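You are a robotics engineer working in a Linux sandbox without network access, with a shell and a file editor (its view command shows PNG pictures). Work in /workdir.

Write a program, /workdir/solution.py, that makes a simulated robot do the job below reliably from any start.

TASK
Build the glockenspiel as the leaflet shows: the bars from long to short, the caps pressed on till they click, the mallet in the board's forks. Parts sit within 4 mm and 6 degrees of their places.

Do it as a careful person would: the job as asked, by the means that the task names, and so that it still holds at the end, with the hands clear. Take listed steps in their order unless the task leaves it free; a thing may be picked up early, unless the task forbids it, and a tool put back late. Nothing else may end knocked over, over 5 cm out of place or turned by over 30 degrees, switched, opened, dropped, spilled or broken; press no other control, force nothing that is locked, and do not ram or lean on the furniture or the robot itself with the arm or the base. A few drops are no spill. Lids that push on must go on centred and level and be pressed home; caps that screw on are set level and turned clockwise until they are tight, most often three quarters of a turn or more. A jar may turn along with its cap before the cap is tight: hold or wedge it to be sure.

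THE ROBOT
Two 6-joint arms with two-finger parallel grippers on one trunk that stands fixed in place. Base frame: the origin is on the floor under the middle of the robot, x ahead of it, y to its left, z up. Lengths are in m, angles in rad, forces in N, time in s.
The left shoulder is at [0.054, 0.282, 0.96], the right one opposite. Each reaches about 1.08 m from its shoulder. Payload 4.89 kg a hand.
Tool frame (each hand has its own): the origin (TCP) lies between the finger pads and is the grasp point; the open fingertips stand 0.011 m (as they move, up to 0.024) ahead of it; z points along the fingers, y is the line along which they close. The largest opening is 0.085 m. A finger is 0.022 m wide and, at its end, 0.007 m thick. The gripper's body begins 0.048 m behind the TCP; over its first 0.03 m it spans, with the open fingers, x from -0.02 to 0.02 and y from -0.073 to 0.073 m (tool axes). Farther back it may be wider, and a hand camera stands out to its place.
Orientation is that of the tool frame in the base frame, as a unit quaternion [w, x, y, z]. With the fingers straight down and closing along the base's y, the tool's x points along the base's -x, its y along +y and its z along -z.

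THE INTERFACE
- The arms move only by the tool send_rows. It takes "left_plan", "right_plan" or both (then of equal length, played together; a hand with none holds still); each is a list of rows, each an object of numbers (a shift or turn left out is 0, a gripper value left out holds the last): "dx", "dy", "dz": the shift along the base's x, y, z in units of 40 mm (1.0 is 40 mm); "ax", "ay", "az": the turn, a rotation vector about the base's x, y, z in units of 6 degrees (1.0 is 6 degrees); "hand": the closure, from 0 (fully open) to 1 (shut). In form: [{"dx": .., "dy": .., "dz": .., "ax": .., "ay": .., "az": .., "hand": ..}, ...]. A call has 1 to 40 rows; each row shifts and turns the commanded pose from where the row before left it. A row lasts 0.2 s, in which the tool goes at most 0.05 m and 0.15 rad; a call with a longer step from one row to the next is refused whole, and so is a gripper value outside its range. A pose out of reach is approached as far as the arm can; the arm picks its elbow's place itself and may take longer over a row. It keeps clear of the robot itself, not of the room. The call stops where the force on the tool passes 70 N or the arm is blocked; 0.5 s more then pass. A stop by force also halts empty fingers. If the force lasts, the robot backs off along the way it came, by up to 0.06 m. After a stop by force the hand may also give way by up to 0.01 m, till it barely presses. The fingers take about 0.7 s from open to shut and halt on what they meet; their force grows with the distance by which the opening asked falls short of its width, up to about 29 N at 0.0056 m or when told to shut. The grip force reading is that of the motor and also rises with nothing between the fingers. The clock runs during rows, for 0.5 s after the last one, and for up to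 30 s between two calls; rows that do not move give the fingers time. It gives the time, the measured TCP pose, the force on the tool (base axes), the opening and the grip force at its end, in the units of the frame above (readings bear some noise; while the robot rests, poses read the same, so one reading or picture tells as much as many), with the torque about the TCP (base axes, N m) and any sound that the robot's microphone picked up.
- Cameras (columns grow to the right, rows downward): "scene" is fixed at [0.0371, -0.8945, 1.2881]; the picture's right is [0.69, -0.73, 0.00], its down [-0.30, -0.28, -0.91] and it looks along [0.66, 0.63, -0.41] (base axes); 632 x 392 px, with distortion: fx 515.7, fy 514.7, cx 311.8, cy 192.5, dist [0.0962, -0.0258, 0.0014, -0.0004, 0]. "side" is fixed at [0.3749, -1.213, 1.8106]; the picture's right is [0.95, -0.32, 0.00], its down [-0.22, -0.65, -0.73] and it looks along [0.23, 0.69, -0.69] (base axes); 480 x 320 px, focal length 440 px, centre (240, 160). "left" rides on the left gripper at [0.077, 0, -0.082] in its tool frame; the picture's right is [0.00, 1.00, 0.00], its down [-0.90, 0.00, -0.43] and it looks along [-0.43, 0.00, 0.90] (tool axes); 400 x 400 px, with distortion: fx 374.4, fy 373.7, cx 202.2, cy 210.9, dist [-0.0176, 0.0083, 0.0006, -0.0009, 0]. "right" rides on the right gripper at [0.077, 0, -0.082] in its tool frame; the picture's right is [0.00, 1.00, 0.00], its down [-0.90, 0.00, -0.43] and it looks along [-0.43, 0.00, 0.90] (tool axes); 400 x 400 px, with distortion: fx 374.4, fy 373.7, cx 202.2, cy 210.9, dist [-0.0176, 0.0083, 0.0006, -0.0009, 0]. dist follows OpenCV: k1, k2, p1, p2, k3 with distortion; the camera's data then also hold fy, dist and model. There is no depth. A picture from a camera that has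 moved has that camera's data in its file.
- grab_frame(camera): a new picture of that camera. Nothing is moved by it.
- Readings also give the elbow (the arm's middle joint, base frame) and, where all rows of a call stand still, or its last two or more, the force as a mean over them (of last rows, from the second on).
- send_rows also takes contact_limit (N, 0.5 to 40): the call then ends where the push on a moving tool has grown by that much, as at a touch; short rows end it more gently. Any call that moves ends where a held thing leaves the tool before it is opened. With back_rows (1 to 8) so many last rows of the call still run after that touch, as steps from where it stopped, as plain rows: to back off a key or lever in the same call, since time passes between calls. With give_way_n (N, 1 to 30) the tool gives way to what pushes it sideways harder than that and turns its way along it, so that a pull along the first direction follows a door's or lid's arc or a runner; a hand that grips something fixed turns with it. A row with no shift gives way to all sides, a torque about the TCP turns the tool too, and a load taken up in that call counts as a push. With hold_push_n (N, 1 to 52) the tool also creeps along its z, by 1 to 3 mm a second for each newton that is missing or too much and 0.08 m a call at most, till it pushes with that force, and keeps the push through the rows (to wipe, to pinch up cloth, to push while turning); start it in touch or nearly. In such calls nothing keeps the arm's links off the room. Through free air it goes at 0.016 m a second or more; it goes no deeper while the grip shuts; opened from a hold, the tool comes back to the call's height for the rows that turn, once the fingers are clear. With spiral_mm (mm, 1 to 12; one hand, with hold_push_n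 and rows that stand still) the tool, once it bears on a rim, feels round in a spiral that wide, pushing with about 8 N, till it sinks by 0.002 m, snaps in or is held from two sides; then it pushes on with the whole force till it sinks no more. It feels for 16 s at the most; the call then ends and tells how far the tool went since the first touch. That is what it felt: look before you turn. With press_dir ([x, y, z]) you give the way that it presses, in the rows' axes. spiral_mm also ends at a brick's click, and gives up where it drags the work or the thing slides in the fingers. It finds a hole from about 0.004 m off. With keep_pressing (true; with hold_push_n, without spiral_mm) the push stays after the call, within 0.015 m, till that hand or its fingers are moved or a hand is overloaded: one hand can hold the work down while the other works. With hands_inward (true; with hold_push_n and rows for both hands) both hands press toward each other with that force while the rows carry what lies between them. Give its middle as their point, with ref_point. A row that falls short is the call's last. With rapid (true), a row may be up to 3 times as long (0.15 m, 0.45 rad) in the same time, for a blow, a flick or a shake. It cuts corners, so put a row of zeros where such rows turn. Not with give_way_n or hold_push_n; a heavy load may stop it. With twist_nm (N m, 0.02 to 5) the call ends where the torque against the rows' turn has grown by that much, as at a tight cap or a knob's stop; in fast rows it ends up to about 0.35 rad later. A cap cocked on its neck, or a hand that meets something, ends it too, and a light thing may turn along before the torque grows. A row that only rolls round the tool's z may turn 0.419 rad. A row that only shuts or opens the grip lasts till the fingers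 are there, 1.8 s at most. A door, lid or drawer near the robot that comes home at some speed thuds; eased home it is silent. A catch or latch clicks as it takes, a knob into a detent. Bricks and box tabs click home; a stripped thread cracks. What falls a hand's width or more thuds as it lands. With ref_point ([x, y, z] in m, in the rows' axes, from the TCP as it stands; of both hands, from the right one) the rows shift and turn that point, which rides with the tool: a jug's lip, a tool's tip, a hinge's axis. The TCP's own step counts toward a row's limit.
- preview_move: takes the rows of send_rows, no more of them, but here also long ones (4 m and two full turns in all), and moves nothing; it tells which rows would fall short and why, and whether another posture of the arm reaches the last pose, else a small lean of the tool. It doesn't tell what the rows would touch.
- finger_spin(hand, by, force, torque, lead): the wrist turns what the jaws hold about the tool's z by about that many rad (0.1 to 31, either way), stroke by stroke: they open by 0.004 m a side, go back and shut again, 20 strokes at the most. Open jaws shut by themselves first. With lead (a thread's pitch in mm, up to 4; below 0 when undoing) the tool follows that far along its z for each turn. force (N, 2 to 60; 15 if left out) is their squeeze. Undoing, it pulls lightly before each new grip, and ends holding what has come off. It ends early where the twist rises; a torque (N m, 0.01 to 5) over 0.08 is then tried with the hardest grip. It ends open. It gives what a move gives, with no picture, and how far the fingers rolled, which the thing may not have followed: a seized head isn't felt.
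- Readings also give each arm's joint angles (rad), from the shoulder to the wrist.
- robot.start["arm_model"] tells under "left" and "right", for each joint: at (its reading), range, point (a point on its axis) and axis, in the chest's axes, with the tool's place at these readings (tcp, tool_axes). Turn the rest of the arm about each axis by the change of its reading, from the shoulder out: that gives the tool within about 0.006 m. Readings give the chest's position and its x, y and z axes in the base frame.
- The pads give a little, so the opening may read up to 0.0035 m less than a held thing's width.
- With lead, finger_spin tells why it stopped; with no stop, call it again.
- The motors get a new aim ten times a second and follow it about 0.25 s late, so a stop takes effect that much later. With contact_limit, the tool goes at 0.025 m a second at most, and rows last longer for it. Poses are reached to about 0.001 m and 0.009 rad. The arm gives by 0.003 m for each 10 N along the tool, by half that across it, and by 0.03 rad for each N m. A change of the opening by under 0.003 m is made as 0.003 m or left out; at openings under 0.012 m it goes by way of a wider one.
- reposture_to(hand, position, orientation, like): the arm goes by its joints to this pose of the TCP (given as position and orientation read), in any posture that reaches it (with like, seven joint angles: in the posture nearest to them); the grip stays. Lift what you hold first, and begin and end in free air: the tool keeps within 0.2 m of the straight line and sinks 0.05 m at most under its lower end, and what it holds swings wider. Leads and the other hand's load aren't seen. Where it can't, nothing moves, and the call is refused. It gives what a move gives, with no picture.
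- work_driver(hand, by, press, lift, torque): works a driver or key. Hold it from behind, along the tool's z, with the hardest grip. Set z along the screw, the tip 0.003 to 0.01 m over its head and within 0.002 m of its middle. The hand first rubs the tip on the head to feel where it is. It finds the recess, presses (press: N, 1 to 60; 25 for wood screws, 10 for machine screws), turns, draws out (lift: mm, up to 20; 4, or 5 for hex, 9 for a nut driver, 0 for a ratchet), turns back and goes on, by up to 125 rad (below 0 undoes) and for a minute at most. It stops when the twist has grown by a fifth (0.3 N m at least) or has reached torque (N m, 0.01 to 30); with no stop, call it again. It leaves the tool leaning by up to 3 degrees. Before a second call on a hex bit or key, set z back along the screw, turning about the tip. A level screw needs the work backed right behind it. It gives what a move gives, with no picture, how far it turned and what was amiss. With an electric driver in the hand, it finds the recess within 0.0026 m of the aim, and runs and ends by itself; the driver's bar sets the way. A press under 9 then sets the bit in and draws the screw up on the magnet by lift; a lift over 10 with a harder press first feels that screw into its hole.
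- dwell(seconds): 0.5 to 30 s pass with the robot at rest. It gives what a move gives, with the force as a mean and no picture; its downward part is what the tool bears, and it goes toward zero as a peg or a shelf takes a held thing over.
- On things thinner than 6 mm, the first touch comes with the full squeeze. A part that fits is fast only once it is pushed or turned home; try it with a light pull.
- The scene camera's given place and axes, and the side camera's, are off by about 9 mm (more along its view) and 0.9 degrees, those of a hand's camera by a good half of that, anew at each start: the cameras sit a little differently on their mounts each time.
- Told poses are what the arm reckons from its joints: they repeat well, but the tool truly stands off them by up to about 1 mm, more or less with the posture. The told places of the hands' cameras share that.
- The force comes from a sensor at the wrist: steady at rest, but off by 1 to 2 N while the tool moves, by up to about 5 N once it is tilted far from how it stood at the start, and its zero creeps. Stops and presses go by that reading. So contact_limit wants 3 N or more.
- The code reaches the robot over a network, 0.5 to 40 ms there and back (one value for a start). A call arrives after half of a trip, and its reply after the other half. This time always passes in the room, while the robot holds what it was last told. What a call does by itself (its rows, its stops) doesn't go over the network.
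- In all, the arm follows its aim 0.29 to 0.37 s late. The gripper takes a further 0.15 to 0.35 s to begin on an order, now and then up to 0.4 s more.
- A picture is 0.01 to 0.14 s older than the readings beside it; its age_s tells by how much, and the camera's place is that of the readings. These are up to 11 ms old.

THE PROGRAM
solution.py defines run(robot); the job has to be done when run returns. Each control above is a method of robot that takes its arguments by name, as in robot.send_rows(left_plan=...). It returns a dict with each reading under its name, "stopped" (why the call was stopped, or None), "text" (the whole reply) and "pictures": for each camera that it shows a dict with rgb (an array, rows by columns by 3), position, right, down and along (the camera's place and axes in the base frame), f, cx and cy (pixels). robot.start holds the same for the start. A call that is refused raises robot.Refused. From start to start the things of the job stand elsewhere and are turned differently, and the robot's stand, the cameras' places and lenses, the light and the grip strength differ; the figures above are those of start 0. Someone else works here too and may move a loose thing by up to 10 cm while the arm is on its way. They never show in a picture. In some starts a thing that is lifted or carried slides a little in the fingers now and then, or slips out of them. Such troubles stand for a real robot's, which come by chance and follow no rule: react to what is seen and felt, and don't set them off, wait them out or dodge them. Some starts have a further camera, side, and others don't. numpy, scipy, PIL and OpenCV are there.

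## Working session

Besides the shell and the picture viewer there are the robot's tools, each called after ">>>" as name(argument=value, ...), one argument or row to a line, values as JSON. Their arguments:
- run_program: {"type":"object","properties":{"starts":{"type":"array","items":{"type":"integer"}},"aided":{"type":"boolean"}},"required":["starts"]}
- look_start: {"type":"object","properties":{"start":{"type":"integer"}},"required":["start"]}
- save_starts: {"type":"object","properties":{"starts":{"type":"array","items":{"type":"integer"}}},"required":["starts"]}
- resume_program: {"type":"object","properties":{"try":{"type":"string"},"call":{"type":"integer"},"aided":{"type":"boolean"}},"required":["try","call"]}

Start 0 reads:
time_s: 0.0
left_position: [0.6771, 0.2606, 1.0461]
left_orientation: [0.0, -0.001, 1.0, 0.0]
left_contact_force: [0.0, 0.0, 0.0]
left_ft_torque: [0.0, 0.0, 0.0]
left_width: 0.0851
left_gripper_force: 0.0
left_joint angles: [0.04, 0.332, 0.0, 1.429, 1.759, 1.571, 0.042]
left_elbow: [0.198, 0.407, 1.3619]
right_position: [0.5138, -0.3283, 1.0284]
right_orientation: [0.0, 0.0, 1.0, 0.0]
right_contact_force: [0.0, 0.0, 0.0]
right_ft_torque: [0.0, 0.0, 0.0]
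right_width: 0.0851
right_gripper_force: 0.1
right_joint angles: [-0.094, -0.075, 0.0, 1.939, 1.864, 1.571, -0.094]
right_elbow: [0.0289, -0.4099, 1.384]
chest position: [-0.0, 0.0, 0.96]
chest axes: [[1.0, 0.0, 0.0], [0.0, 1.0, 0.0], [0.0, 0.0, 1.0]]
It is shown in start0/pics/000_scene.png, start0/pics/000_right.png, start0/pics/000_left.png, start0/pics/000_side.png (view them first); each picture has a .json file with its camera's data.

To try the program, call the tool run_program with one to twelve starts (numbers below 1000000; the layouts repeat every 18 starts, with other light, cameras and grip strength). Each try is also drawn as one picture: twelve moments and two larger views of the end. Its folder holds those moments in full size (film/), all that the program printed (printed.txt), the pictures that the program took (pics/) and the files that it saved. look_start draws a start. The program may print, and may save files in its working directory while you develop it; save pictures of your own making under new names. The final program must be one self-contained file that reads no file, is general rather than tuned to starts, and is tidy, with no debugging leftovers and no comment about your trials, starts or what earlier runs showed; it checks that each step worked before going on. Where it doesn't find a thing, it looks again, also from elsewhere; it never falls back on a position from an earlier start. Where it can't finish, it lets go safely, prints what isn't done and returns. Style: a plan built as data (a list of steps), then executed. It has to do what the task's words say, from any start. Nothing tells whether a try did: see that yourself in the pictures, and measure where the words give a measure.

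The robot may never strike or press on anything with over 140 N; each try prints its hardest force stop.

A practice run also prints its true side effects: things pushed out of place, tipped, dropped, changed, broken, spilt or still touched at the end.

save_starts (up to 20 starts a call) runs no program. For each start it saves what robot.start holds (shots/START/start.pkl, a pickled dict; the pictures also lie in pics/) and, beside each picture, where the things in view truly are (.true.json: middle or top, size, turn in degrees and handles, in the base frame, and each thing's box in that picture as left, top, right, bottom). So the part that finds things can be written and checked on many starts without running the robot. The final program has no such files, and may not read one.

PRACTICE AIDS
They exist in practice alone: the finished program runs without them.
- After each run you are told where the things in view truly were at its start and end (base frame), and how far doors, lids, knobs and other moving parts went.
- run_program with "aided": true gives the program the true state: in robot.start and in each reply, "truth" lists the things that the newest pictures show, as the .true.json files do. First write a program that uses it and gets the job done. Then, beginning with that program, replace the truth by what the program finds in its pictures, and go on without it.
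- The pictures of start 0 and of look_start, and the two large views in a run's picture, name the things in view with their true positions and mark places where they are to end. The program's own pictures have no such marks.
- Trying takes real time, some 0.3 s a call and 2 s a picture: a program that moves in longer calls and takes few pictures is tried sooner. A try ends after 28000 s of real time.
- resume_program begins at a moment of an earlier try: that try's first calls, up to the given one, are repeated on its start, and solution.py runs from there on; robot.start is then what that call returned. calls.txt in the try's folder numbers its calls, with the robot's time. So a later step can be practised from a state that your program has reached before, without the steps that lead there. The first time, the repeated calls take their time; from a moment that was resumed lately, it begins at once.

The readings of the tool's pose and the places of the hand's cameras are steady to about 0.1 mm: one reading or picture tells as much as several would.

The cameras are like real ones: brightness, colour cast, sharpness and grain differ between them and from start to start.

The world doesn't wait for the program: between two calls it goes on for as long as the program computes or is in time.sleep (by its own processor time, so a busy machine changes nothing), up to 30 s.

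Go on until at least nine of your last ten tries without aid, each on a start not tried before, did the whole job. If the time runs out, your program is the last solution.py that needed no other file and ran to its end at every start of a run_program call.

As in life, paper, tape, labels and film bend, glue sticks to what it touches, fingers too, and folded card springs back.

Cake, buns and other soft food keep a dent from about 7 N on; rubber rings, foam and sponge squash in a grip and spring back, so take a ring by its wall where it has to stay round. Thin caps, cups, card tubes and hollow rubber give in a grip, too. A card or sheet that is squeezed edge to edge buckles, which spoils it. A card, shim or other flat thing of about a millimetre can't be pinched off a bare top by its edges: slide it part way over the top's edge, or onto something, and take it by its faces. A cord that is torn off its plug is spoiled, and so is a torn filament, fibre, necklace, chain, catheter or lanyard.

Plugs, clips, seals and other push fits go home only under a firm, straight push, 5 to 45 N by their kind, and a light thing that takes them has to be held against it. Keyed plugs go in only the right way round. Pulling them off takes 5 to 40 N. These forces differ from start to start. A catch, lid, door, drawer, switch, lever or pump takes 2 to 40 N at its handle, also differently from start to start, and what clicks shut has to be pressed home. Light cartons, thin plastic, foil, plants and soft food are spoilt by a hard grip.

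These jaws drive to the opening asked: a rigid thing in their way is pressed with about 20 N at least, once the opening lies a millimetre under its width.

```bash
cd /workdir; ls -laR . | head -60; for f in start0/pics/*.json; do echo $f; cat $f; echo; done; nproc; free -g; python3 -V
```

```text
.:
total 16
drwxr-xr-x  4 agent agent 4096 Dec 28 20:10 .
drwxr-xr-x 22 root  root  4096 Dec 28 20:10 ..
drwxr-xr-x  2 agent agent 4096 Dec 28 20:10 pics
drwxr-xr-x  3 agent agent 4096 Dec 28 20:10 start0

./pics:
total 8
drwxr-xr-x 2 agent agent 4096 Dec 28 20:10 .
drwxr-xr-x 4 agent agent 4096 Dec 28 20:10 ..

./start0:
total 12
drwxr-xr-x 3 agent agent 4096 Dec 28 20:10 .
drwxr-xr-x 4 agent agent 4096 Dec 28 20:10 ..
drwxr-xr-x 2 agent agent 4096 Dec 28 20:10 pics

./start0/pics:
total 1116
drwxr-xr-x 2 agent agent   4096 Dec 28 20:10 .
drwxr-xr-x 3 agent agent   4096 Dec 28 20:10 ..
-rw-r--r-- 1 agent agent    268 Jan  1  1970 000_left.json
-rw-r--r-- 1 agent agent 202451 Jan  1  1970 000_left.png
-rw-r--r-- 1 agent agent    275 Jan  1  1970 000_right.json
-rw-r--r-- 1 agent agent 233933 Jan  1  1970 000_right.png
-rw-r--r-- 1 agent agent    276 Jan  1  1970 000_scene.json
-rw-r--r-- 1 agent agent 401634 Jan  1  1970 000_scene.png
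-rw-r--r-- 1 agent agent    196 Jan  1  1970 000_side.json
-rw-r--r-- 1 agent agent 268155 Jan  1  1970 000_side.png
start0/pics/000_left.json
{"position": [0.6003, 0.2598, 1.1273], "right": [-0.001, 1.0, 0.0019], "down": [0.903, 0.0, 0.4297], "along": [0.4297, 0.0021, -0.903], "f": 374.4, "cx": 202.2, "cy": 210.9, "fy": 373.7, "dist": [-0.0176, 0.0083, 0.0006, -0.0009, 0], "model": "radial", "age_s": 0.043}
start0/pics/000_right.json
{"position": [0.4371, -0.3287, 1.1103], "right": [0.0003, 1.0, 0.0028], "down": [0.9027, -0.0015, 0.4302], "along": [0.4302, 0.0024, -0.9027], "f": 374.4, "cx": 202.2, "cy": 210.9, "fy": 373.7, "dist": [-0.0176, 0.0083, 0.0006, -0.0009, 0], "model": "radial", "age_s": 0.037}
start0/pics/000_scene.json
{"position": [0.0371, -0.8945, 1.2881], "right": [0.6858, -0.7277, 0.0], "down": [-0.2973, -0.2802, -0.9127], "along": [0.6642, 0.626, -0.4086], "f": 515.7, "cx": 311.8, "cy": 192.5, "fy": 514.7, "dist": [0.0962, -0.0258, 0.0014, -0.0004, 0], "model": "radial", "age_s": 0.11}
start0/pics/000_side.json
{"position": [0.3749, -1.213, 1.8106], "right": [0.9473, -0.3203, 0.0], "down": [-0.22, -0.6507, -0.7267], "along": [0.2328, 0.6884, -0.6869], "f": 439.6, "cx": 240.0, "cy": 160.0, "age_s": 0.105}
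2
               total        used        free      shared  buff/cache   available
Mem:               3           0           3           0           0           3
Swap:              0           0           0
Python 3.13.15
```

View /workdir/start0/pics/000_scene.png

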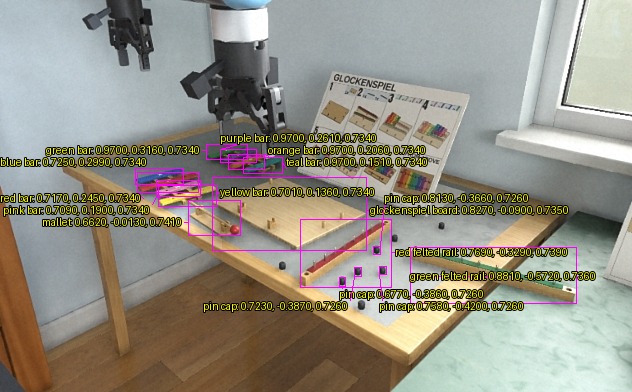

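View /workdir/start0/pics/000_right.png

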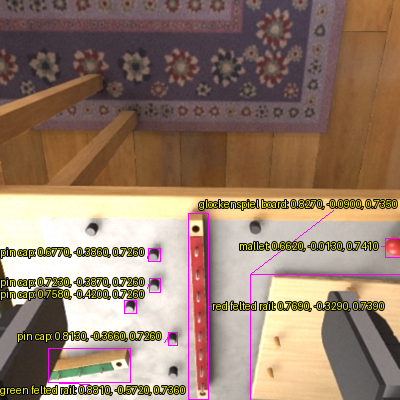

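View /workdir/start0/pics/000_left.png

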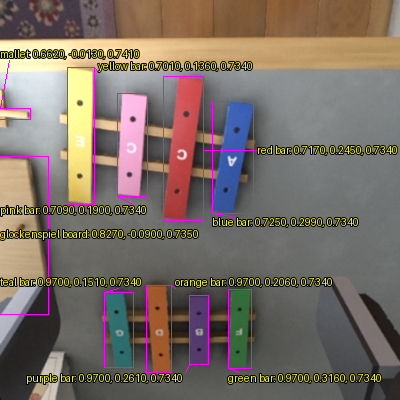

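View /workdir/start0/pics/000_side.png

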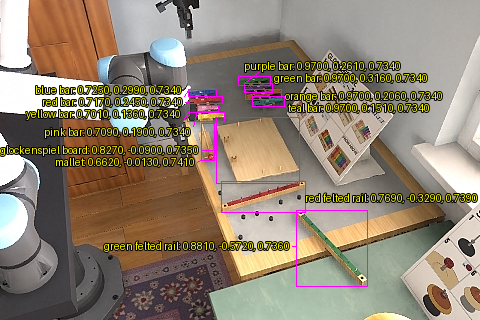

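>>> save_starts(
  starts=[0,1,2,3,4,5,6,7,8,9,10,11,12,13,14,15,16,17],
)

```text
shots/0: start.pkl, pics/000_scene.true.json, pics/000_right.true.json, pics/000_left.true.json, pics/000_side.true.json
shots/1: start.pkl, pics/000_scene.true.json, pics/000_right.true.json, pics/000_left.true.json, pics/000_side.true.json
shots/2: start.pkl, pics/000_scene.true.json, pics/000_right.true.json, pics/000_left.true.json, pics/000_side.true.json
shots/3: start.pkl, pics/000_scene.true.json, pics/000_right.true.json, pics/000_left.true.json, pics/000_side.true.json
shots/4: start.pkl, pics/000_scene.true.json, pics/000_right.true.json, pics/000_left.true.json, pics/000_side.true.json
shots/5: start.pkl, pics/000_scene.true.json, pics/000_right.true.json, pics/000_left.true.json, pics/000_side.true.json
shots/6: start.pkl, pics/000_scene.true.json, pics/000_right.true.json, pics/000_left.true.json, pics/000_side.true.json
shots/7: start.pkl, pics/000_scene.true.json, pics/000_right.true.json, pics/000_left.true.json, pics/000_side.true.json
shots/8: start.pkl, pics/000_scene.true.json, pics/000_right.true.json, pics/000_left.true.json, pics/000_side.true.json
shots/9: start.pkl, pics/000_scene.true.json, pics/000_right.true.json, pics/000_left.true.json, pics/000_side.true.json
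shots/10: start.pkl, pics/000_scene.true.json, pics/000_right.true.json, pics/000_left.true.json, pics/000_side.true.json
shots/11: start.pkl, pics/000_scene.true.json, pics/000_right.true.json, pics/000_left.true.json, pics/000_side.true.json
shots/12: start.pkl, pics/000_scene.true.json, pics/000_right.true.json, pics/000_left.true.json, pics/000_side.true.json
shots/13: start.pkl, pics/000_scene.true.json, pics/000_right.true.json, pics/000_left.true.json, pics/000_side.true.json
shots/14: start.pkl, pics/000_scene.true.json, pics/000_right.true.json, pics/000_left.true.json, pics/000_side.true.json
shots/15: start.pkl, pics/000_scene.true.json, pics/000_right.true.json, pics/000_left.true.json, pics/000_side.true.json
shots/16: start.pkl, pics/000_scene.true.json, pics/000_right.true.json, pics/000_left.true.json, pics/000_side.true.json
shots/17: start.pkl, pics/000_scene.true.json, pics/000_right.true.json, pics/000_left.true.json, pics/000_side.true.json
```

>>> look_start(
  start=1,
)

```text
time_s: 0.0
left_position: [0.6727, 0.4446, 1.0628]
left_orientation: [0.0, 0.0, 1.0, 0.0]
left_contact_force: [0.0, 0.0, 0.0]
left_ft_torque: [0.0, 0.0, 0.0]
left_width: 0.0853
left_gripper_force: 0.1
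left_joint angles: [-0.26, 0.267, 0.0, 1.471, 1.738, 1.571, -0.26]
left_elbow: [0.1698, 0.4419, 1.3699]
right_position: [0.6211, -0.133, 0.9617]
right_orientation: [0.0, -0.001, 1.0, 0.0]
right_contact_force: [0.0, 0.0, 0.0]
right_ft_torque: [0.0, 0.0, 0.0]
right_width: 0.0853
right_gripper_force: 0.0
right_joint angles: [0.258, 0.372, 0.0, 1.597, 1.969, 1.571, 0.258]
right_elbow: [0.2081, -0.374, 1.3559]
chest position: [0.0002, 0.0001, 0.96]
chest axes: [[1.0, 0.0, 0.0], [0.0, 1.0, 0.0], [0.0, 0.0, 1.0]]
pictures: runs/002_start1/pics/000_scene.png, runs/002_start1/pics/000_right.png, runs/002_start1/pics/000_left.png, runs/002_start1/pics/000_side.png
```

```bash
cd /workdir; ls -R shots/0; python3 -c "
import json
d=json.load(open('shots/0/pics/000_side.true.json'))
print(type(d))
for t in (d if isinstance(d,list) else d.items()): print(t)
"; python3 -c "
import pickle
d=pickle.load(open('shots/0/start.pkl','rb'))
for k,v in d.items():
    if k!='pictures': print(k,':',v)
for k,v in d['pictures'].items(): print(k,{a:(b if a!='rgb' else b.shape) for a,b in v.items()})
"
```

```text
shots/0:
pics
start.pkl

shots/0/pics:
000_left.json
000_left.png
000_left.true.json
000_right.json
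000_right.png
000_right.true.json
000_scene.json
000_scene.png
000_scene.true.json
000_side.json
000_side.png
000_side.true.json
<class 'dict'>
('time_s', 0.0)
('things', [{'name': 'glockenspiel board', 'centre': [0.827, -0.09, 0.735], 'size': [0.31, 0.225, 0.031], 'yaw': -93.0, 'tilt': 0, 'foot_top_z': [0.72, 0.751], 'box': [216, 117, 299, 183]}, {'name': 'red felted rail', 'centre': [0.769, -0.329, 0.739], 'size': [0.294, 0.016, 0.038], 'yaw': -178.0, 'tilt': 0, 'foot_top_z': [0.72, 0.758], 'box': [221, 181, 305, 212]}, {'name': 'green felted rail', 'centre': [0.881, -0.572, 0.736], 'size': [0.294, 0.016, 0.032], 'yaw': -76.0, 'tilt': 0, 'foot_top_z': [0.72, 0.752], 'box': [296, 210, 367, 286]}, {'name': 'red bar', 'centre': [0.717, 0.245, 0.734], 'size': [0.025, 0.159, 0.005], 'yaw': -98.0, 'tilt': 0, 'foot_top_z': [0.732, 0.737], 'box': [189, 96, 222, 103]}, {'name': 'orange bar', 'centre': [0.97, 0.206, 0.734], 'size': [0.025, 0.153, 0.005], 'yaw': -90.0, 'tilt': 0, 'foot_top_z': [0.732, 0.737], 'box': [245, 89, 281, 99]}, {'name': 'yellow bar', 'centre': [0.701, 0.136, 0.734], 'size': [0.025, 0.146, 0.005], 'yaw': -98.0, 'tilt': 0, 'foot_top_z': [0.732, 0.737], 'box': [187, 112, 224, 121]}, {'name': 'green bar', 'centre': [0.97, 0.316, 0.734], 'size': [0.025, 0.139, 0.005], 'yaw': -90.0, 'tilt': 0, 'foot_top_z': [0.732, 0.737], 'box': [238, 76, 270, 85]}, {'name': 'teal bar', 'centre': [0.97, 0.151, 0.734], 'size': [0.025, 0.133, 0.005], 'yaw': -90.0, 'tilt': 0, 'foot_top_z': [0.732, 0.737], 'box': [252, 96, 284, 106]}, {'name': 'blue bar', 'centre': [0.725, 0.299, 0.734], 'size': [0.025, 0.126, 0.005], 'yaw': -98.0, 'tilt': 0, 'foot_top_z': [0.732, 0.737], 'box': [188, 89, 216, 96]}, {'name': 'purple bar', 'centre': [0.97, 0.261, 0.734], 'size': [0.025, 0.119, 0.005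], 'yaw': -90.0, 'tilt': 0, 'foot_top_z': [0.732, 0.737], 'box': [244, 83, 272, 92]}, {'name': 'pink bar', 'centre': [0.709, 0.19, 0.734], 'size': [0.025, 0.112, 0.005], 'yaw': -98.0, 'tilt': 0, 'foot_top_z': [0.732, 0.737], 'box': [197, 105, 218, 111]}, {'name': 'mallet', 'centre': [0.662, -0.013, 0.741], 'size': [0.204, 0.022, 0.022], 'yaw': -96.0, 'tilt': 9, 'foot_top_z': [0.729, 0.754], 'box': [201, 123, 214, 160]}, {'name': 'pin cap', 'centre': [0.677, -0.386, 0.726], 'size': [0.013, 0.013, 0.013], 'yaw': -179.0, 'tilt': 0, 'foot_top_z': [0.72, 0.733]}, {'name': 'pin cap', 'centre': [0.758, -0.42, 0.726], 'size': [0.013, 0.013, 0.013], 'yaw': -43.0, 'tilt': 0, 'foot_top_z': [0.72, 0.733]}, {'name': 'pin cap', 'centre': [0.813, -0.366, 0.726], 'size': [0.013, 0.013, 0.013], 'yaw': -170.0, 'tilt': 0, 'foot_top_z': [0.72, 0.733]}, {'name': 'pin cap', 'centre': [0.723, -0.387, 0.726], 'size': [0.013, 0.013, 0.013], 'yaw': 35.0, 'tilt': 0, 'foot_top_z': [0.72, 0.733]}])
stopped : None
text : time_s: 0.0
left_position: [0.6771, 0.2606, 1.0461]
left_orientation: [0.0, -0.001, 1.0, 0.0]
left_contact_force: [0.0, 0.0, 0.0]
left_ft_torque: [0.0, 0.0, 0.0]
left_width: 0.0851
left_gripper_force: 0.0
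left_joint angles: [0.04, 0.332, 0.0, 1.429, 1.759, 1.571, 0.042]
left_elbow: [0.198, 0.407, 1.3619]
right_position: [0.5138, -0.3283, 1.0284]
right_orientation: [0.0, 0.0, 1.0, 0.0]
right_contact_force: [0.0, 0.0, 0.0]
right_ft_torque: [0.0, 0.0, 0.0]
right_width: 0.0851
right_gripper_force: 0.1
right_joint angles: [-0.094, -0.075, 0.0, 1.939, 1.864, 1.571, -0.094]
right_elbow: [0.0289, -0.4099, 1.384]
chest position: [-0.0, 0.0, 0.96]
chest axes: [[1.0, 0.0, 0.0], [0.0, 1.0, 0.0], [0.0, 0.0, 1.0]]
time_s : 0.0
left_position : [0.6771, 0.2606, 1.0461]
left_orientation : [0.0, -0.001, 1.0, 0.0]
left_contact_force : [0.0, 0.0, 0.0]
left_ft_torque : [0.0, 0.0, 0.0]
left_width : 0.0851
left_gripper_force : 0.0
left_joint angles : [0.04, 0.332, 0.0, 1.429, 1.759, 1.571, 0.042]
left_elbow : [0.198, 0.407, 1.3619]
right_position : [0.5138, -0.3283, 1.0284]
right_orientation : [0.0, 0.0, 1.0, 0.0]
right_contact_force : [0.0, 0.0, 0.0]
right_ft_torque : [0.0, 0.0, 0.0]
right_width : 0.0851
right_gripper_force : 0.1
right_joint angles : [-0.094, -0.075, 0.0, 1.939, 1.864, 1.571, -0.094]
right_elbow : [0.0289, -0.4099, 1.384]
chest position : [-0.0, 0.0, 0.96]
chest axes : [[1.0, 0.0, 0.0], [0.0, 1.0, 0.0], [0.0, 0.0, 1.0]]
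arm_model : {'left': {'at': [0.04084, 0.33109, 0.0, 1.42925, 1.75999, 1.56992, 0.04206], 'range': [[-2.96706, 2.96706], [-1.65806, 1.95477], [0.0, 0.0], [0.03491, 2.86234], [-1.15192, 4.76475], [-2.96706, 2.96706], [-3.05433, 3.05433]], 'point': [[0.06, 0.42, 0.0], [0.0544, 0.2821, 0.0], [0.0544, 0.2821, 0.0], [0.1977, 0.4074, 0.4019], [0.5824, 0.3916, 0.3281], [0.5772, 0.2647, 0.3281], [0.6771, 0.2606, 0.2281]], 'axis': [[0.0, 0.0, -1.0], [0.0409, 0.9992, 0.0], [0.0, 0.0, 0.0], [0.0409, 0.9992, 0.0], [-0.0409, -0.9992, 0.0], [0.9992, -0.0409, -0.0002], [0.0003, 0.0008, 1.0]], 'slides': [False, False, False, False, False, False, False], 'tcp': [0.6771, 0.2604, 0.086], 'tool_axes': [[-1.0, -0.0013, 0.0003], [-0.0013, 1.0, -0.0008], [-0.0003, -0.0008, -1.0]]}, 'right': {'at': [-0.0939, -0.0754, 0.0, 1.93958, 1.86454, 1.57045, -0.09407], 'range': [[-2.96706, 2.96706], [-1.65806, 1.95477], [0.0, 0.0], [0.03491, 2.86234], [-1.15192, 4.76475], [-2.96706, 2.96706], [-3.05433, 3.05433]], 'point': [[0.06, -0.42, 0.0], [0.0729, -0.2826, 0.0], [0.0729, -0.2826, 0.0], [0.0288, -0.41, 0.4238], [0.4024, -0.4452, 0.3104], [0.4143, -0.3187, 0.3104], [0.5139, -0.3281, 0.2104]], 'axis': [[0.0, 0.0, 1.0], [0.0937, 0.9956, 0.0], [0.0, 0.0, 0.0], [0.0937, 0.9956, 0.0], [-0.0937, -0.9956, 0.0], [-0.9956, 0.0937, -0.0002], [0.0002, 0.0003, -1.0]], 'slides': [False, False, False, False, False, False, False], 'tcp': [0.5139, -0.3281, 0.0684], 'tool_axes': [[-1.0, -0.0002, -0.0002], [-0.0002, 1.0, 0.0003], [0.0002, 0.0003, -1.0]]}}
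scene {'position': array([ 0.0371, -0.8945,  1.2881]), 'right': array([ 0.6858, -0.7277,  0.    ]), 'down': array([-0.2973, -0.2802, -0.9127]), 'along': array([ 0.6642,  0.626 , -0.4086]), 'f': 515.7, 'cx': 311.8, 'cy': 192.5, 'fy': 514.7, 'dist': array([ 0.0962, -0.0258,  0.0014, -0.0004,  0.    ]), 'model': 'radial', 'age_s': 0.11, 'rgb': (392, 632, 3)}
right {'position': array([ 0.4371, -0.3287,  1.1103]), 'right': array([3.0e-04, 1.0e+00, 2.8e-03]), 'down': array([ 0.9027, -0.0015,  0.4302]), 'along': array([ 0.4302,  0.0024, -0.9027]), 'f': 374.4, 'cx': 202.2, 'cy': 210.9, 'fy': 373.7, 'dist': array([-0.0176,  0.0083,  0.0006, -0.0009,  0.    ]), 'model': 'radial', 'age_s': 0.037, 'rgb': (400, 400, 3)}
left {'position': array([0.6003, 0.2598, 1.1273]), 'right': array([-0.001 ,  1.    ,  0.0019]), 'down': array([0.903 , 0.    , 0.4297]), 'along': array([ 0.4297,  0.0021, -0.903 ]), 'f': 374.4, 'cx': 202.2, 'cy': 210.9, 'fy': 373.7, 'dist': array([-0.0176,  0.0083,  0.0006, -0.0009,  0.    ]), 'model': 'radial', 'age_s': 0.043, 'rgb': (400, 400, 3)}
side {'position': array([ 0.3749, -1.213 ,  1.8106]), 'right': array([ 0.9473, -0.3203,  0.    ]), 'down': array([-0.22  , -0.6507, -0.7267]), 'along': array([ 0.2328,  0.6884, -0.6869]), 'f': 439.6, 'cx': 240.0, 'cy': 160.0, 'age_s': 0.105, 'rgb': (320, 480, 3)}
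```

View /workdir/runs/002_start1/pics/000_scene.png

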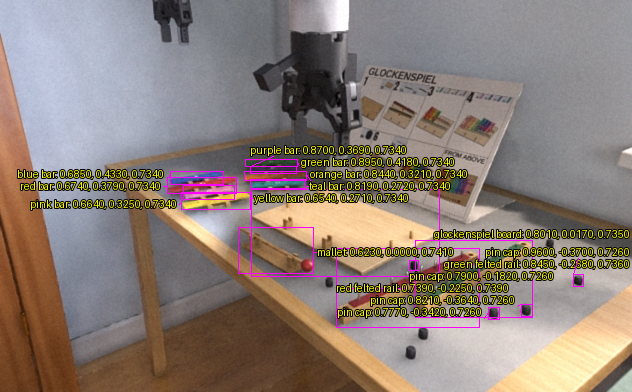

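```bash
cd /workdir; cat > alltruth.py <<'E'
import json,sys,glob,pickle
def truth(s):
    out={}
    for f in sorted(glob.glob(f'shots/{s}/pics/*.true.json')):
        for t in json.load(open(f))['things']:
            out[(t['name'],tuple(t['centre']))]=t
    return list(out.values())
if __name__=='__main__':
  for s in sys.argv[1:]:
    d=pickle.load(open(f'shots/{s}/start.pkl','rb'))
    print('==',s,list(d['pictures']),d['left_position'],d['right_position'],d['chest position'])
    T=truth(s)
    for t in T:
        if 'cap' in t['name']: continue
        if ' bar' in t['name']: continue
        print('  ',t['name'],t['centre'],t['size'],t['yaw'],t['tilt'],t['foot_top_z'],{k:v for k,v in t.items() if k not in('name','centre','size','yaw','tilt','foot_top_z','box')} or '')
    print('   bars',[(t['name'][:-4],t['centre'][:2],t['size'][1],int(t['yaw'])) for t in T if ' bar' in t['name']])
    print('   caps',[t['centre'][:2] for t in T if 'cap' in t['name']])
E
python3 alltruth.py 0 1 2 3 4 5 6 7 8 9 10 11 12 13 14 15 16 17
```

```text
== 0 ['scene', 'right', 'left', 'side'] [0.6771, 0.2606, 1.0461] [0.5138, -0.3283, 1.0284] [-0.0, 0.0, 0.96]
   glockenspiel board [0.827, -0.09, 0.735] [0.31, 0.225, 0.031] -93.0 0 [0.72, 0.751] 
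   red felted rail [0.769, -0.329, 0.739] [0.294, 0.016, 0.038] -178.0 0 [0.72, 0.758] 
   green felted rail [0.881, -0.572, 0.736] [0.294, 0.016, 0.032] -76.0 0 [0.72, 0.752] 
   mallet [0.662, -0.013, 0.741] [0.204, 0.022, 0.022] -96.0 9 [0.729, 0.754] 
   bars [('red', [0.717, 0.245], 0.159, -98), ('orange', [0.97, 0.206], 0.153, -90), ('yellow', [0.701, 0.136], 0.146, -98), ('green', [0.97, 0.316], 0.139, -90), ('teal', [0.97, 0.151], 0.133, -90), ('blue', [0.725, 0.299], 0.126, -98), ('purple', [0.97, 0.261], 0.119, -90), ('pink', [0.709, 0.19], 0.112, -98)]
   caps [[0.677, -0.386], [0.758, -0.42], [0.813, -0.366], [0.723, -0.387]]
== 1 ['scene', 'right', 'left', 'side'] [0.6727, 0.4446, 1.0628] [0.6211, -0.133, 0.9617] [0.0002, 0.0001, 0.96]
   glockenspiel board [0.801, 0.017, 0.735] [0.31, 0.225, 0.031] -85.0 0 [0.72, 0.751] 
   red felted rail [0.739, -0.225, 0.739] [0.294, 0.016, 0.038] -3.0 0 [0.72, 0.758] 
   green felted rail [0.845, -0.268, 0.736] [0.294, 0.016, 0.032] 2.0 0 [0.72, 0.752] 
   mallet [0.623, 0.0, 0.741] [0.204, 0.022, 0.022] -86.0 9 [0.729, 0.754] 
   bars [('red', [0.674, 0.379], 0.159, -101), ('orange', [0.844, 0.321], 0.153, -118), ('yellow', [0.654, 0.271], 0.146, -101), ('green', [0.895, 0.418], 0.139, -118), ('teal', [0.819, 0.272], 0.133, -118), ('blue', [0.685, 0.433], 0.126, -101), ('purple', [0.87, 0.369], 0.119, -118), ('pink', [0.664, 0.325], 0.112, -101)]
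   caps [[0.79, -0.182], [0.777, -0.342], [0.96, -0.37], [0.821, -0.364]]
== 2 ['scene', 'right', 'left', 'side'] [0.6291, 0.1965, 1.0493] [0.6246, -0.3028, 1.0119] [0.0001, 0.0002, 0.9601]
   glockenspiel board [0.83, -0.084, 0.735] [0.31, 0.225, 0.031] -89.0 0 [0.72, 0.751] 
   red felted rail [0.614, -0.215, 0.739] [0.294, 0.016, 0.038] -90.0 0 [0.72, 0.758] 
   green felted rail [0.898, -0.358, 0.736] [0.294, 0.016, 0.032] -173.0 0 [0.72, 0.752] 
   mallet [0.666, -0.065, 0.741] [0.204, 0.022, 0.022] -89.0 9 [0.729, 0.754] 
   bars [('red', [0.712, 0.246], 0.159, -85), ('orange', [0.913, 0.195], 0.153, -98), ('yellow', [0.721, 0.136], 0.146, -85), ('green', [0.928, 0.304], 0.139, -98), ('teal', [0.905, 0.14], 0.133, -98), ('blue', [0.708, 0.301], 0.126, -85), ('purple', [0.92, 0.249], 0.119, -98), ('pink', [0.716, 0.191], 0.112, -85)]
   caps [[0.889, -0.482], [0.768, -0.456], [0.726, -0.472], [0.82, -0.27]]
== 3 ['scene', 'right', 'left', 'side'] [0.5591, 0.2904, 1.0187] [0.6496, -0.2826, 0.9892] [0.0001, 0.0001, 0.9602]
   glockenspiel board [0.876, 0.009, 0.735] [0.31, 0.225, 0.031] -96.0 0 [0.72, 0.751] 
   red felted rail [0.829, -0.195, 0.739] [0.294, 0.016, 0.038] -2.0 0 [0.72, 0.758] 
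   green felted rail [0.829, -0.28, 0.736] [0.294, 0.016, 0.032] -3.0 0 [0.72, 0.752] 
   mallet [0.641, -0.063, 0.741] [0.204, 0.022, 0.022] -92.0 9 [0.729, 0.754] 
   bars [('red', [0.722, 0.372], 0.159, -91), ('orange', [0.936, 0.301], 0.153, -82), ('yellow', [0.721, 0.262], 0.146, -91), ('green', [0.92, 0.409], 0.139, -82), ('teal', [0.944, 0.246], 0.133, -82), ('blue', [0.723, 0.427], 0.126, -91), ('purple', [0.928, 0.355], 0.119, -82), ('pink', [0.722, 0.317], 0.112, -91)]
   caps [[0.826, -0.364], [0.68, -0.343], [0.632, -0.232], [0.717, -0.36]]
== 4 ['scene', 'right', 'left', 'side'] [0.5179, 0.2147, 1.0592] [0.3816, -0.6365, 0.9906] [0.0001, -0.0, 0.96]
   glockenspiel board [0.856, -0.088, 0.735] [0.31, 0.225, 0.031] 90.0 0 [0.72, 0.751] 
   red felted rail [0.821, -0.284, 0.739] [0.294, 0.016, 0.038] 2.0 0 [0.72, 0.758] 
   green felted rail [0.965, -0.393, 0.736] [0.294, 0.016, 0.032] -1.0 0 [0.72, 0.752] 
   mallet [0.679, -0.019, 0.741] [0.204, 0.022, 0.022] -74.0 9 [0.729, 0.754] 
   bars [('red', [0.732, 0.267], 0.159, -90), ('orange', [0.924, 0.18], 0.153, -109), ('yellow', [0.731, 0.157], 0.146, -90), ('green', [0.96, 0.284], 0.139, -109), ('teal', [0.906, 0.128], 0.133, -109), ('blue', [0.732, 0.322], 0.126, -90), ('purple', [0.942, 0.232], 0.119, -109), ('pink', [0.731, 0.212], 0.112, -90)]
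   caps [[0.668, -0.334], [0.789, -0.383], [0.832, -0.428], [0.694, -0.187]]
== 5 ['scene', 'right', 'left', 'side'] [0.708, 0.3144, 1.0089] [0.5512, -0.2873, 1.0634] [-0.0, 0.0001, 0.9599]
   glockenspiel board [0.79, -0.095, 0.735] [0.31, 0.225, 0.031] -96.0 0 [0.72, 0.751] 
   red felted rail [0.743, -0.314, 0.739] [0.294, 0.016, 0.038] 0.0 0 [0.72, 0.758] 
   green felted rail [0.728, -0.385, 0.736] [0.294, 0.016, 0.032] 0.0 0 [0.72, 0.752] 
   mallet [0.608, -0.099, 0.741] [0.204, 0.022, 0.022] -99.0 9 [0.729, 0.754] 
   bars [('red', [0.66, 0.23], 0.159, -88), ('orange', [0.91, 0.205], 0.153, -123), ('yellow', [0.664, 0.121], 0.146, -88), ('green', [0.969, 0.297], 0.139, -123), ('teal', [0.88, 0.159], 0.133, -123), ('blue', [0.658, 0.285], 0.126, -88), ('purple', [0.939, 0.251], 0.119, -123), ('pink', [0.662, 0.175], 0.112, -88)]
   caps [[0.567, -0.325], [0.92, -0.48], [0.94, -0.301], [0.779, -0.484]]
== 6 ['scene', 'right', 'left', 'side'] [0.648, 0.4157, 1.0214] [0.5881, -0.1421, 1.0623] [-0.0001, 0.0, 0.96]
   glockenspiel board [0.79, 0.06, 0.735] [0.31, 0.225, 0.031] -92.0 0 [0.72, 0.751] 
   red felted rail [0.727, -0.158, 0.739] [0.294, 0.016, 0.038] 0.0 0 [0.72, 0.758] 
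   green felted rail [0.872, -0.389, 0.736] [0.294, 0.016, 0.032] 166.0 0 [0.72, 0.752] 
   mallet [0.6, 0.061, 0.741] [0.204, 0.022, 0.022] -92.0 9 [0.729, 0.754] 
   bars [('red', [0.646, 0.395], 0.159, -89), ('orange', [0.825, 0.354], 0.153, -88), ('yellow', [0.649, 0.285], 0.146, -89), ('green', [0.821, 0.464], 0.139, -88), ('teal', [0.827, 0.299], 0.133, -88), ('blue', [0.645, 0.45], 0.126, -89), ('purple', [0.823, 0.409], 0.119, -88), ('pink', [0.648, 0.34], 0.112, -89)]
   caps [[1.002, -0.291], [0.698, -0.327], [0.645, -0.238], [0.935, -0.177]]
== 7 ['scene', 'right', 'left', 'side'] [0.6079, 0.3172, 0.9618] [0.5269, -0.1904, 1.0262] [-0.0, 0.0001, 0.9599]
   glockenspiel board [0.791, -0.004, 0.735] [0.31, 0.225, 0.031] -91.0 0 [0.72, 0.751] 
   red felted rail [0.736, -0.21, 0.739] [0.294, 0.016, 0.038] 2.0 0 [0.72, 0.758] 
   green felted rail [0.765, -0.262, 0.736] [0.294, 0.016, 0.032] 0.0 0 [0.72, 0.752] 
   mallet [0.594, 0.025, 0.741] [0.204, 0.022, 0.022] -95.0 9 [0.729, 0.754] 
   bars [('red', [0.678, 0.302], 0.159, -87), ('orange', [0.856, 0.303], 0.153, -89), ('yellow', [0.684, 0.192], 0.146, -87), ('green', [0.853, 0.413], 0.139, -89), ('teal', [0.857, 0.248], 0.133, -89), ('blue', [0.675, 0.357], 0.126, -87), ('purple', [0.854, 0.358], 0.119, -89), ('pink', [0.681, 0.247], 0.112, -87)]
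   caps [[0.784, -0.342], [0.635, -0.348], [0.878, -0.314], [0.953, -0.25]]
== 8 ['scene', 'right', 'left', 'side'] [0.5183, 0.3064, 0.9755] [0.6438, -0.1787, 1.0344] [-0.0001, 0.0001, 0.9602]
   glockenspiel board [0.837, 0.064, 0.735] [0.31, 0.225, 0.031] -88.0 0 [0.72, 0.751] 
   red felted rail [0.796, -0.376, 0.739] [0.294, 0.016, 0.038] -1.0 0 [0.72, 0.758] 
   green felted rail [0.821, -0.261, 0.736] [0.294, 0.016, 0.032] -4.0 0 [0.72, 0.752] 
   mallet [0.648, 0.04, 0.741] [0.204, 0.022, 0.022] -84.0 9 [0.729, 0.754] 
   bars [('red', [0.706, 0.38], 0.159, -89), ('orange', [0.918, 0.352], 0.153, -91), ('yellow', [0.709, 0.271], 0.146, -89), ('green', [0.92, 0.462], 0.139, -91), ('teal', [0.916, 0.297], 0.133, -91), ('blue', [0.705, 0.435], 0.126, -89), ('purple', [0.919, 0.407], 0.119, -91), ('pink', [0.708, 0.326], 0.112, -89)]
   caps [[0.874, -0.174], [0.713, -0.17], [0.758, -0.171], [0.703, -0.135]]
== 9 ['scene', 'right', 'left', 'side'] [0.6312, 0.2918, 0.9976] [0.6468, -0.337, 0.986] [0.0, -0.0001, 0.9601]
   glockenspiel board [0.877, -0.016, 0.735] [0.31, 0.225, 0.031] -175.0 0 [0.72, 0.751] 
   red felted rail [0.861, -0.215, 0.739] [0.294, 0.016, 0.038] -8.0 0 [0.72, 0.758] 
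   green felted rail [0.773, -0.334, 0.736] [0.294, 0.016, 0.032] 172.0 0 [0.72, 0.752] 
   mallet [0.656, -0.082, 0.741] [0.204, 0.022, 0.022] -79.0 9 [0.729, 0.754] 
   bars [('red', [0.716, 0.308], 0.159, -101), ('orange', [0.948, 0.232], 0.153, -110), ('yellow', [0.695, 0.2], 0.146, -101), ('green', [0.985, 0.336], 0.139, -110), ('teal', [0.929, 0.181], 0.133, -110), ('blue', [0.727, 0.362], 0.126, -101), ('purple', [0.966, 0.284], 0.119, -110), ('pink', [0.705, 0.254], 0.112, -101)]
   caps [[0.773, -0.453], [0.802, -0.492], [0.74, -0.477], [0.946, -0.416]]
== 10 ['scene', 'right', 'left', 'side'] [0.7166, 0.2325, 0.9666] [0.568, -0.2867, 0.9884] [0.0001, -0.0, 0.96]
   glockenspiel board [0.803, -0.112, 0.735] [0.31, 0.225, 0.031] -92.0 0 [0.72, 0.751] 
   red felted rail [0.78, -0.318, 0.739] [0.294, 0.016, 0.038] 2.0 0 [0.72, 0.758] 
   green felted rail [0.715, -0.392, 0.736] [0.294, 0.016, 0.032] 3.0 0 [0.72, 0.752] 
   mallet [0.61, -0.083, 0.741] [0.204, 0.022, 0.022] -91.0 9 [0.729, 0.754] 
   bars [('red', [0.668, 0.207], 0.159, -88), ('orange', [0.879, 0.198], 0.153, -111), ('yellow', [0.671, 0.097], 0.146, -88), ('green', [0.919, 0.3], 0.139, -111), ('teal', [0.859, 0.147], 0.133, -111), ('blue', [0.666, 0.262], 0.126, -88), ('purple', [0.899, 0.249], 0.119, -111), ('pink', [0.669, 0.152], 0.112, -88)]
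   caps [[0.651, -0.23], [0.604, -0.236], [0.905, -0.389], [0.595, -0.299]]
== 11 ['scene', 'right', 'left', 'side'] [0.5702, 0.1734, 1.0362] [0.5512, -0.3045, 1.0018] [-0.0001, 0.0001, 0.9599]
   glockenspiel board [0.813, 0.015, 0.735] [0.31, 0.225, 0.031] -86.0 0 [0.72, 0.751] 
   red felted rail [0.84, -0.196, 0.739] [0.294, 0.016, 0.038] 175.0 0 [0.72, 0.758] 
   green felted rail [0.764, -0.283, 0.736] [0.294, 0.016, 0.032] 176.0 0 [0.72, 0.752] 
   mallet [0.623, 0.078, 0.741] [0.204, 0.022, 0.022] -94.0 9 [0.729, 0.754] 
   bars [('red', [0.674, 0.335], 0.159, -91), ('orange', [0.879, 0.273], 0.153, -91), ('yellow', [0.671, 0.225], 0.146, -91), ('green', [0.881, 0.383], 0.139, -91), ('teal', [0.878, 0.218], 0.133, -91), ('blue', [0.675, 0.39], 0.126, -91), ('purple', [0.88, 0.328], 0.119, -91), ('pink', [0.672, 0.28], 0.112, -91)]
   caps [[0.697, -0.412], [0.626, -0.155], [0.877, -0.385], [0.633, -0.102]]
== 12 ['scene', 'right', 'left', 'side'] [0.5904, 0.2411, 0.9838] [0.5991, -0.3663, 1.0465] [0.0, -0.0, 0.96]
   glockenspiel board [0.809, -0.048, 0.735] [0.31, 0.225, 0.031] 95.0 0 [0.72, 0.751] 
   red felted rail [0.753, -0.268, 0.739] [0.294, 0.016, 0.038] 2.0 0 [0.72, 0.758] 
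   green felted rail [0.738, -0.308, 0.736] [0.294, 0.016, 0.032] 2.0 0 [0.72, 0.752] 
   mallet [0.589, 0.005, 0.741] [0.204, 0.022, 0.022] -91.0 9 [0.729, 0.754] 
   bars [('red', [0.655, 0.279], 0.159, -79), ('orange', [0.846, 0.213], 0.153, -84), ('yellow', [0.676, 0.171], 0.146, -79), ('green', [0.834, 0.322], 0.139, -84), ('teal', [0.852, 0.158], 0.133, -84), ('blue', [0.644, 0.333], 0.126, -79), ('purple', [0.84, 0.268], 0.119, -84), ('pink', [0.665, 0.225], 0.112, -79)]
   caps [[0.918, -0.404], [0.767, -0.402], [0.651, -0.447], [0.774, -0.364]]
== 13 ['scene', 'right', 'left', 'side'] [0.6995, 0.3778, 0.9583] [0.5713, -0.22, 1.0574] [-0.0, -0.0, 0.9602]
   glockenspiel board [0.788, 0.07, 0.735] [0.31, 0.225, 0.031] -88.0 0 [0.72, 0.751] 
   red felted rail [0.744, -0.156, 0.739] [0.294, 0.016, 0.038] -11.0 0 [0.72, 0.758] 
   green felted rail [0.756, -0.222, 0.736] [0.294, 0.016, 0.032] 2.0 0 [0.72, 0.752] 
   mallet [0.61, 0.091, 0.741] [0.204, 0.022, 0.022] -85.0 9 [0.729, 0.754] 
   bars [('red', [0.694, 0.382], 0.159, -92), ('orange', [0.877, 0.342], 0.153, -76), ('yellow', [0.69, 0.272], 0.146, -92), ('green', [0.849, 0.449], 0.139, -76), ('teal', [0.89, 0.289], 0.133, -76), ('blue', [0.696, 0.437], 0.126, -92), ('purple', [0.863, 0.396], 0.119, -76), ('pink', [0.692, 0.327], 0.112, -92)]
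   caps [[0.675, -0.337], [0.881, -0.262], [0.81, -0.269], [0.954, -0.037]]
== 14 ['scene', 'right', 'left', 'side'] [0.6106, 0.2201, 1.0195] [0.665, -0.3772, 0.956] [0.0001, -0.0, 0.9601]
   glockenspiel board [0.886, -0.045, 0.735] [0.31, 0.225, 0.031] 85.0 0 [0.72, 0.751] 
   red felted rail [0.843, -0.247, 0.739] [0.294, 0.016, 0.038] 0.0 0 [0.72, 0.758] 
   green felted rail [0.904, -0.294, 0.736] [0.294, 0.016, 0.032] 3.0 0 [0.72, 0.752] 
   mallet [0.706, -0.037, 0.741] [0.204, 0.022, 0.022] -89.0 9 [0.729, 0.754] 
   bars [('red', [0.765, 0.275], 0.159, -96), ('orange', [0.971, 0.27], 0.153, -76), ('yellow', [0.754, 0.165], 0.146, -96), ('green', [0.945, 0.377], 0.139, -76), ('teal', [0.983, 0.217], 0.133, -76), ('blue', [0.771, 0.33], 0.126, -96), ('purple', [0.958, 0.324], 0.119, -76), ('pink', [0.76, 0.22], 0.112, -96)]
   caps [[0.749, -0.463], [0.703, -0.387], [1.091, -0.394], [1.009, -0.446]]
== 15 ['scene', 'right', 'left', 'side'] [0.6208, 0.2572, 0.9631] [0.589, -0.2567, 0.9634] [-0.0001, 0.0001, 0.9599]
   glockenspiel board [0.882, -0.096, 0.735] [0.31, 0.225, 0.031] -105.0 0 [0.72, 0.751] 
   red felted rail [0.805, -0.323, 0.739] [0.294, 0.016, 0.038] -2.0 0 [0.72, 0.758] 
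   green felted rail [0.849, -0.373, 0.736] [0.294, 0.016, 0.032] 2.0 0 [0.72, 0.752] 
   mallet [0.676, -0.18, 0.741] [0.204, 0.022, 0.022] -98.0 9 [0.729, 0.754] 
   bars [('red', [0.73, 0.285], 0.159, -96), ('orange', [0.908, 0.211], 0.153, -108), ('yellow', [0.719, 0.175], 0.146, -96), ('green', [0.943, 0.316], 0.139, -108), ('teal', [0.891, 0.159], 0.133, -108), ('blue', [0.735, 0.34], 0.126, -96), ('purple', [0.926, 0.264], 0.119, -108), ('pink', [0.725, 0.23], 0.112, -96)]
   caps [[0.696, -0.417], [0.653, -0.375], [0.729, -0.471], [0.633, -0.318]]
== 16 ['scene', 'right', 'left', 'side'] [0.6233, 0.2449, 0.9894] [0.5527, -0.2209, 1.0177] [-0.0001, -0.0, 0.9601]
   glockenspiel board [0.777, -0.079, 0.735] [0.31, 0.225, 0.031] -91.0 0 [0.72, 0.751] 
   red felted rail [0.766, -0.26, 0.739] [0.294, 0.016, 0.038] 0.0 0 [0.72, 0.758] 
   green felted rail [0.777, -0.297, 0.736] [0.294, 0.016, 0.032] 0.0 0 [0.72, 0.752] 
   mallet [0.609, -0.029, 0.741] [0.204, 0.022, 0.022] -84.0 9 [0.729, 0.754] 
   bars [('red', [0.666, 0.275], 0.159, -90), ('orange', [0.869, 0.257], 0.153, -117), ('yellow', [0.665, 0.165], 0.146, -90), ('green', [0.918, 0.355], 0.139, -117), ('teal', [0.844, 0.207], 0.133, -117), ('blue', [0.667, 0.33], 0.126, -90), ('purple', [0.893, 0.306], 0.119, -117), ('pink', [0.666, 0.22], 0.112, -90)]
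   caps [[0.786, -0.355], [0.983, -0.326], [0.953, -0.086], [0.731, -0.433]]
== 17 ['scene', 'right', 'left', 'side'] [0.2082, 0.9123, 1.0366] [0.4678, 0.0769, 0.9995] [-0.0001, -0.0, 0.9601]
   glockenspiel board [0.66, 0.467, 0.735] [0.31, 0.225, 0.031] -38.0 0 [0.72, 0.751] 
   red felted rail [0.826, 0.32, 0.739] [0.294, 0.016, 0.038] 47.0 0 [0.72, 0.758] 
   green felted rail [0.831, 0.216, 0.736] [0.294, 0.016, 0.032] 39.0 0 [0.72, 0.752] 
   mallet [0.524, 0.318, 0.741] [0.204, 0.022, 0.022] -41.0 9 [0.729, 0.754] 
   bars [('red', [0.315, 0.621], 0.159, -46), ('orange', [0.498, 0.72], 0.153, -51), ('yellow', [0.391, 0.542], 0.146, -46), ('green', [0.429, 0.806], 0.139, -51), ('teal', [0.532, 0.677], 0.133, -51), ('blue', [0.277, 0.661], 0.126, -46), ('purple', [0.464, 0.763], 0.119, -51), ('pink', [0.353, 0.582], 0.112, -46)]
   caps [[0.718, 0.177], [0.676, 0.215], [0.943, 0.163], [0.83, 0.015]]
```

```bash
cd /workdir; mkdir -p v; python3 -c "
from PIL import Image
for k,(a,b) in enumerate([(0,6),(6,12),(12,18)]):
    W=Image.new('RGB',(632*2,392*3))
    for i,s in enumerate(range(a,b)):
        W.paste(Image.open(f'shots/{s}/pics/000_scene.png'),((i%2)*632,(i//2)*392))
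    W.save(f'v/sc{k}.png')
"
```

```text
(no output)
```

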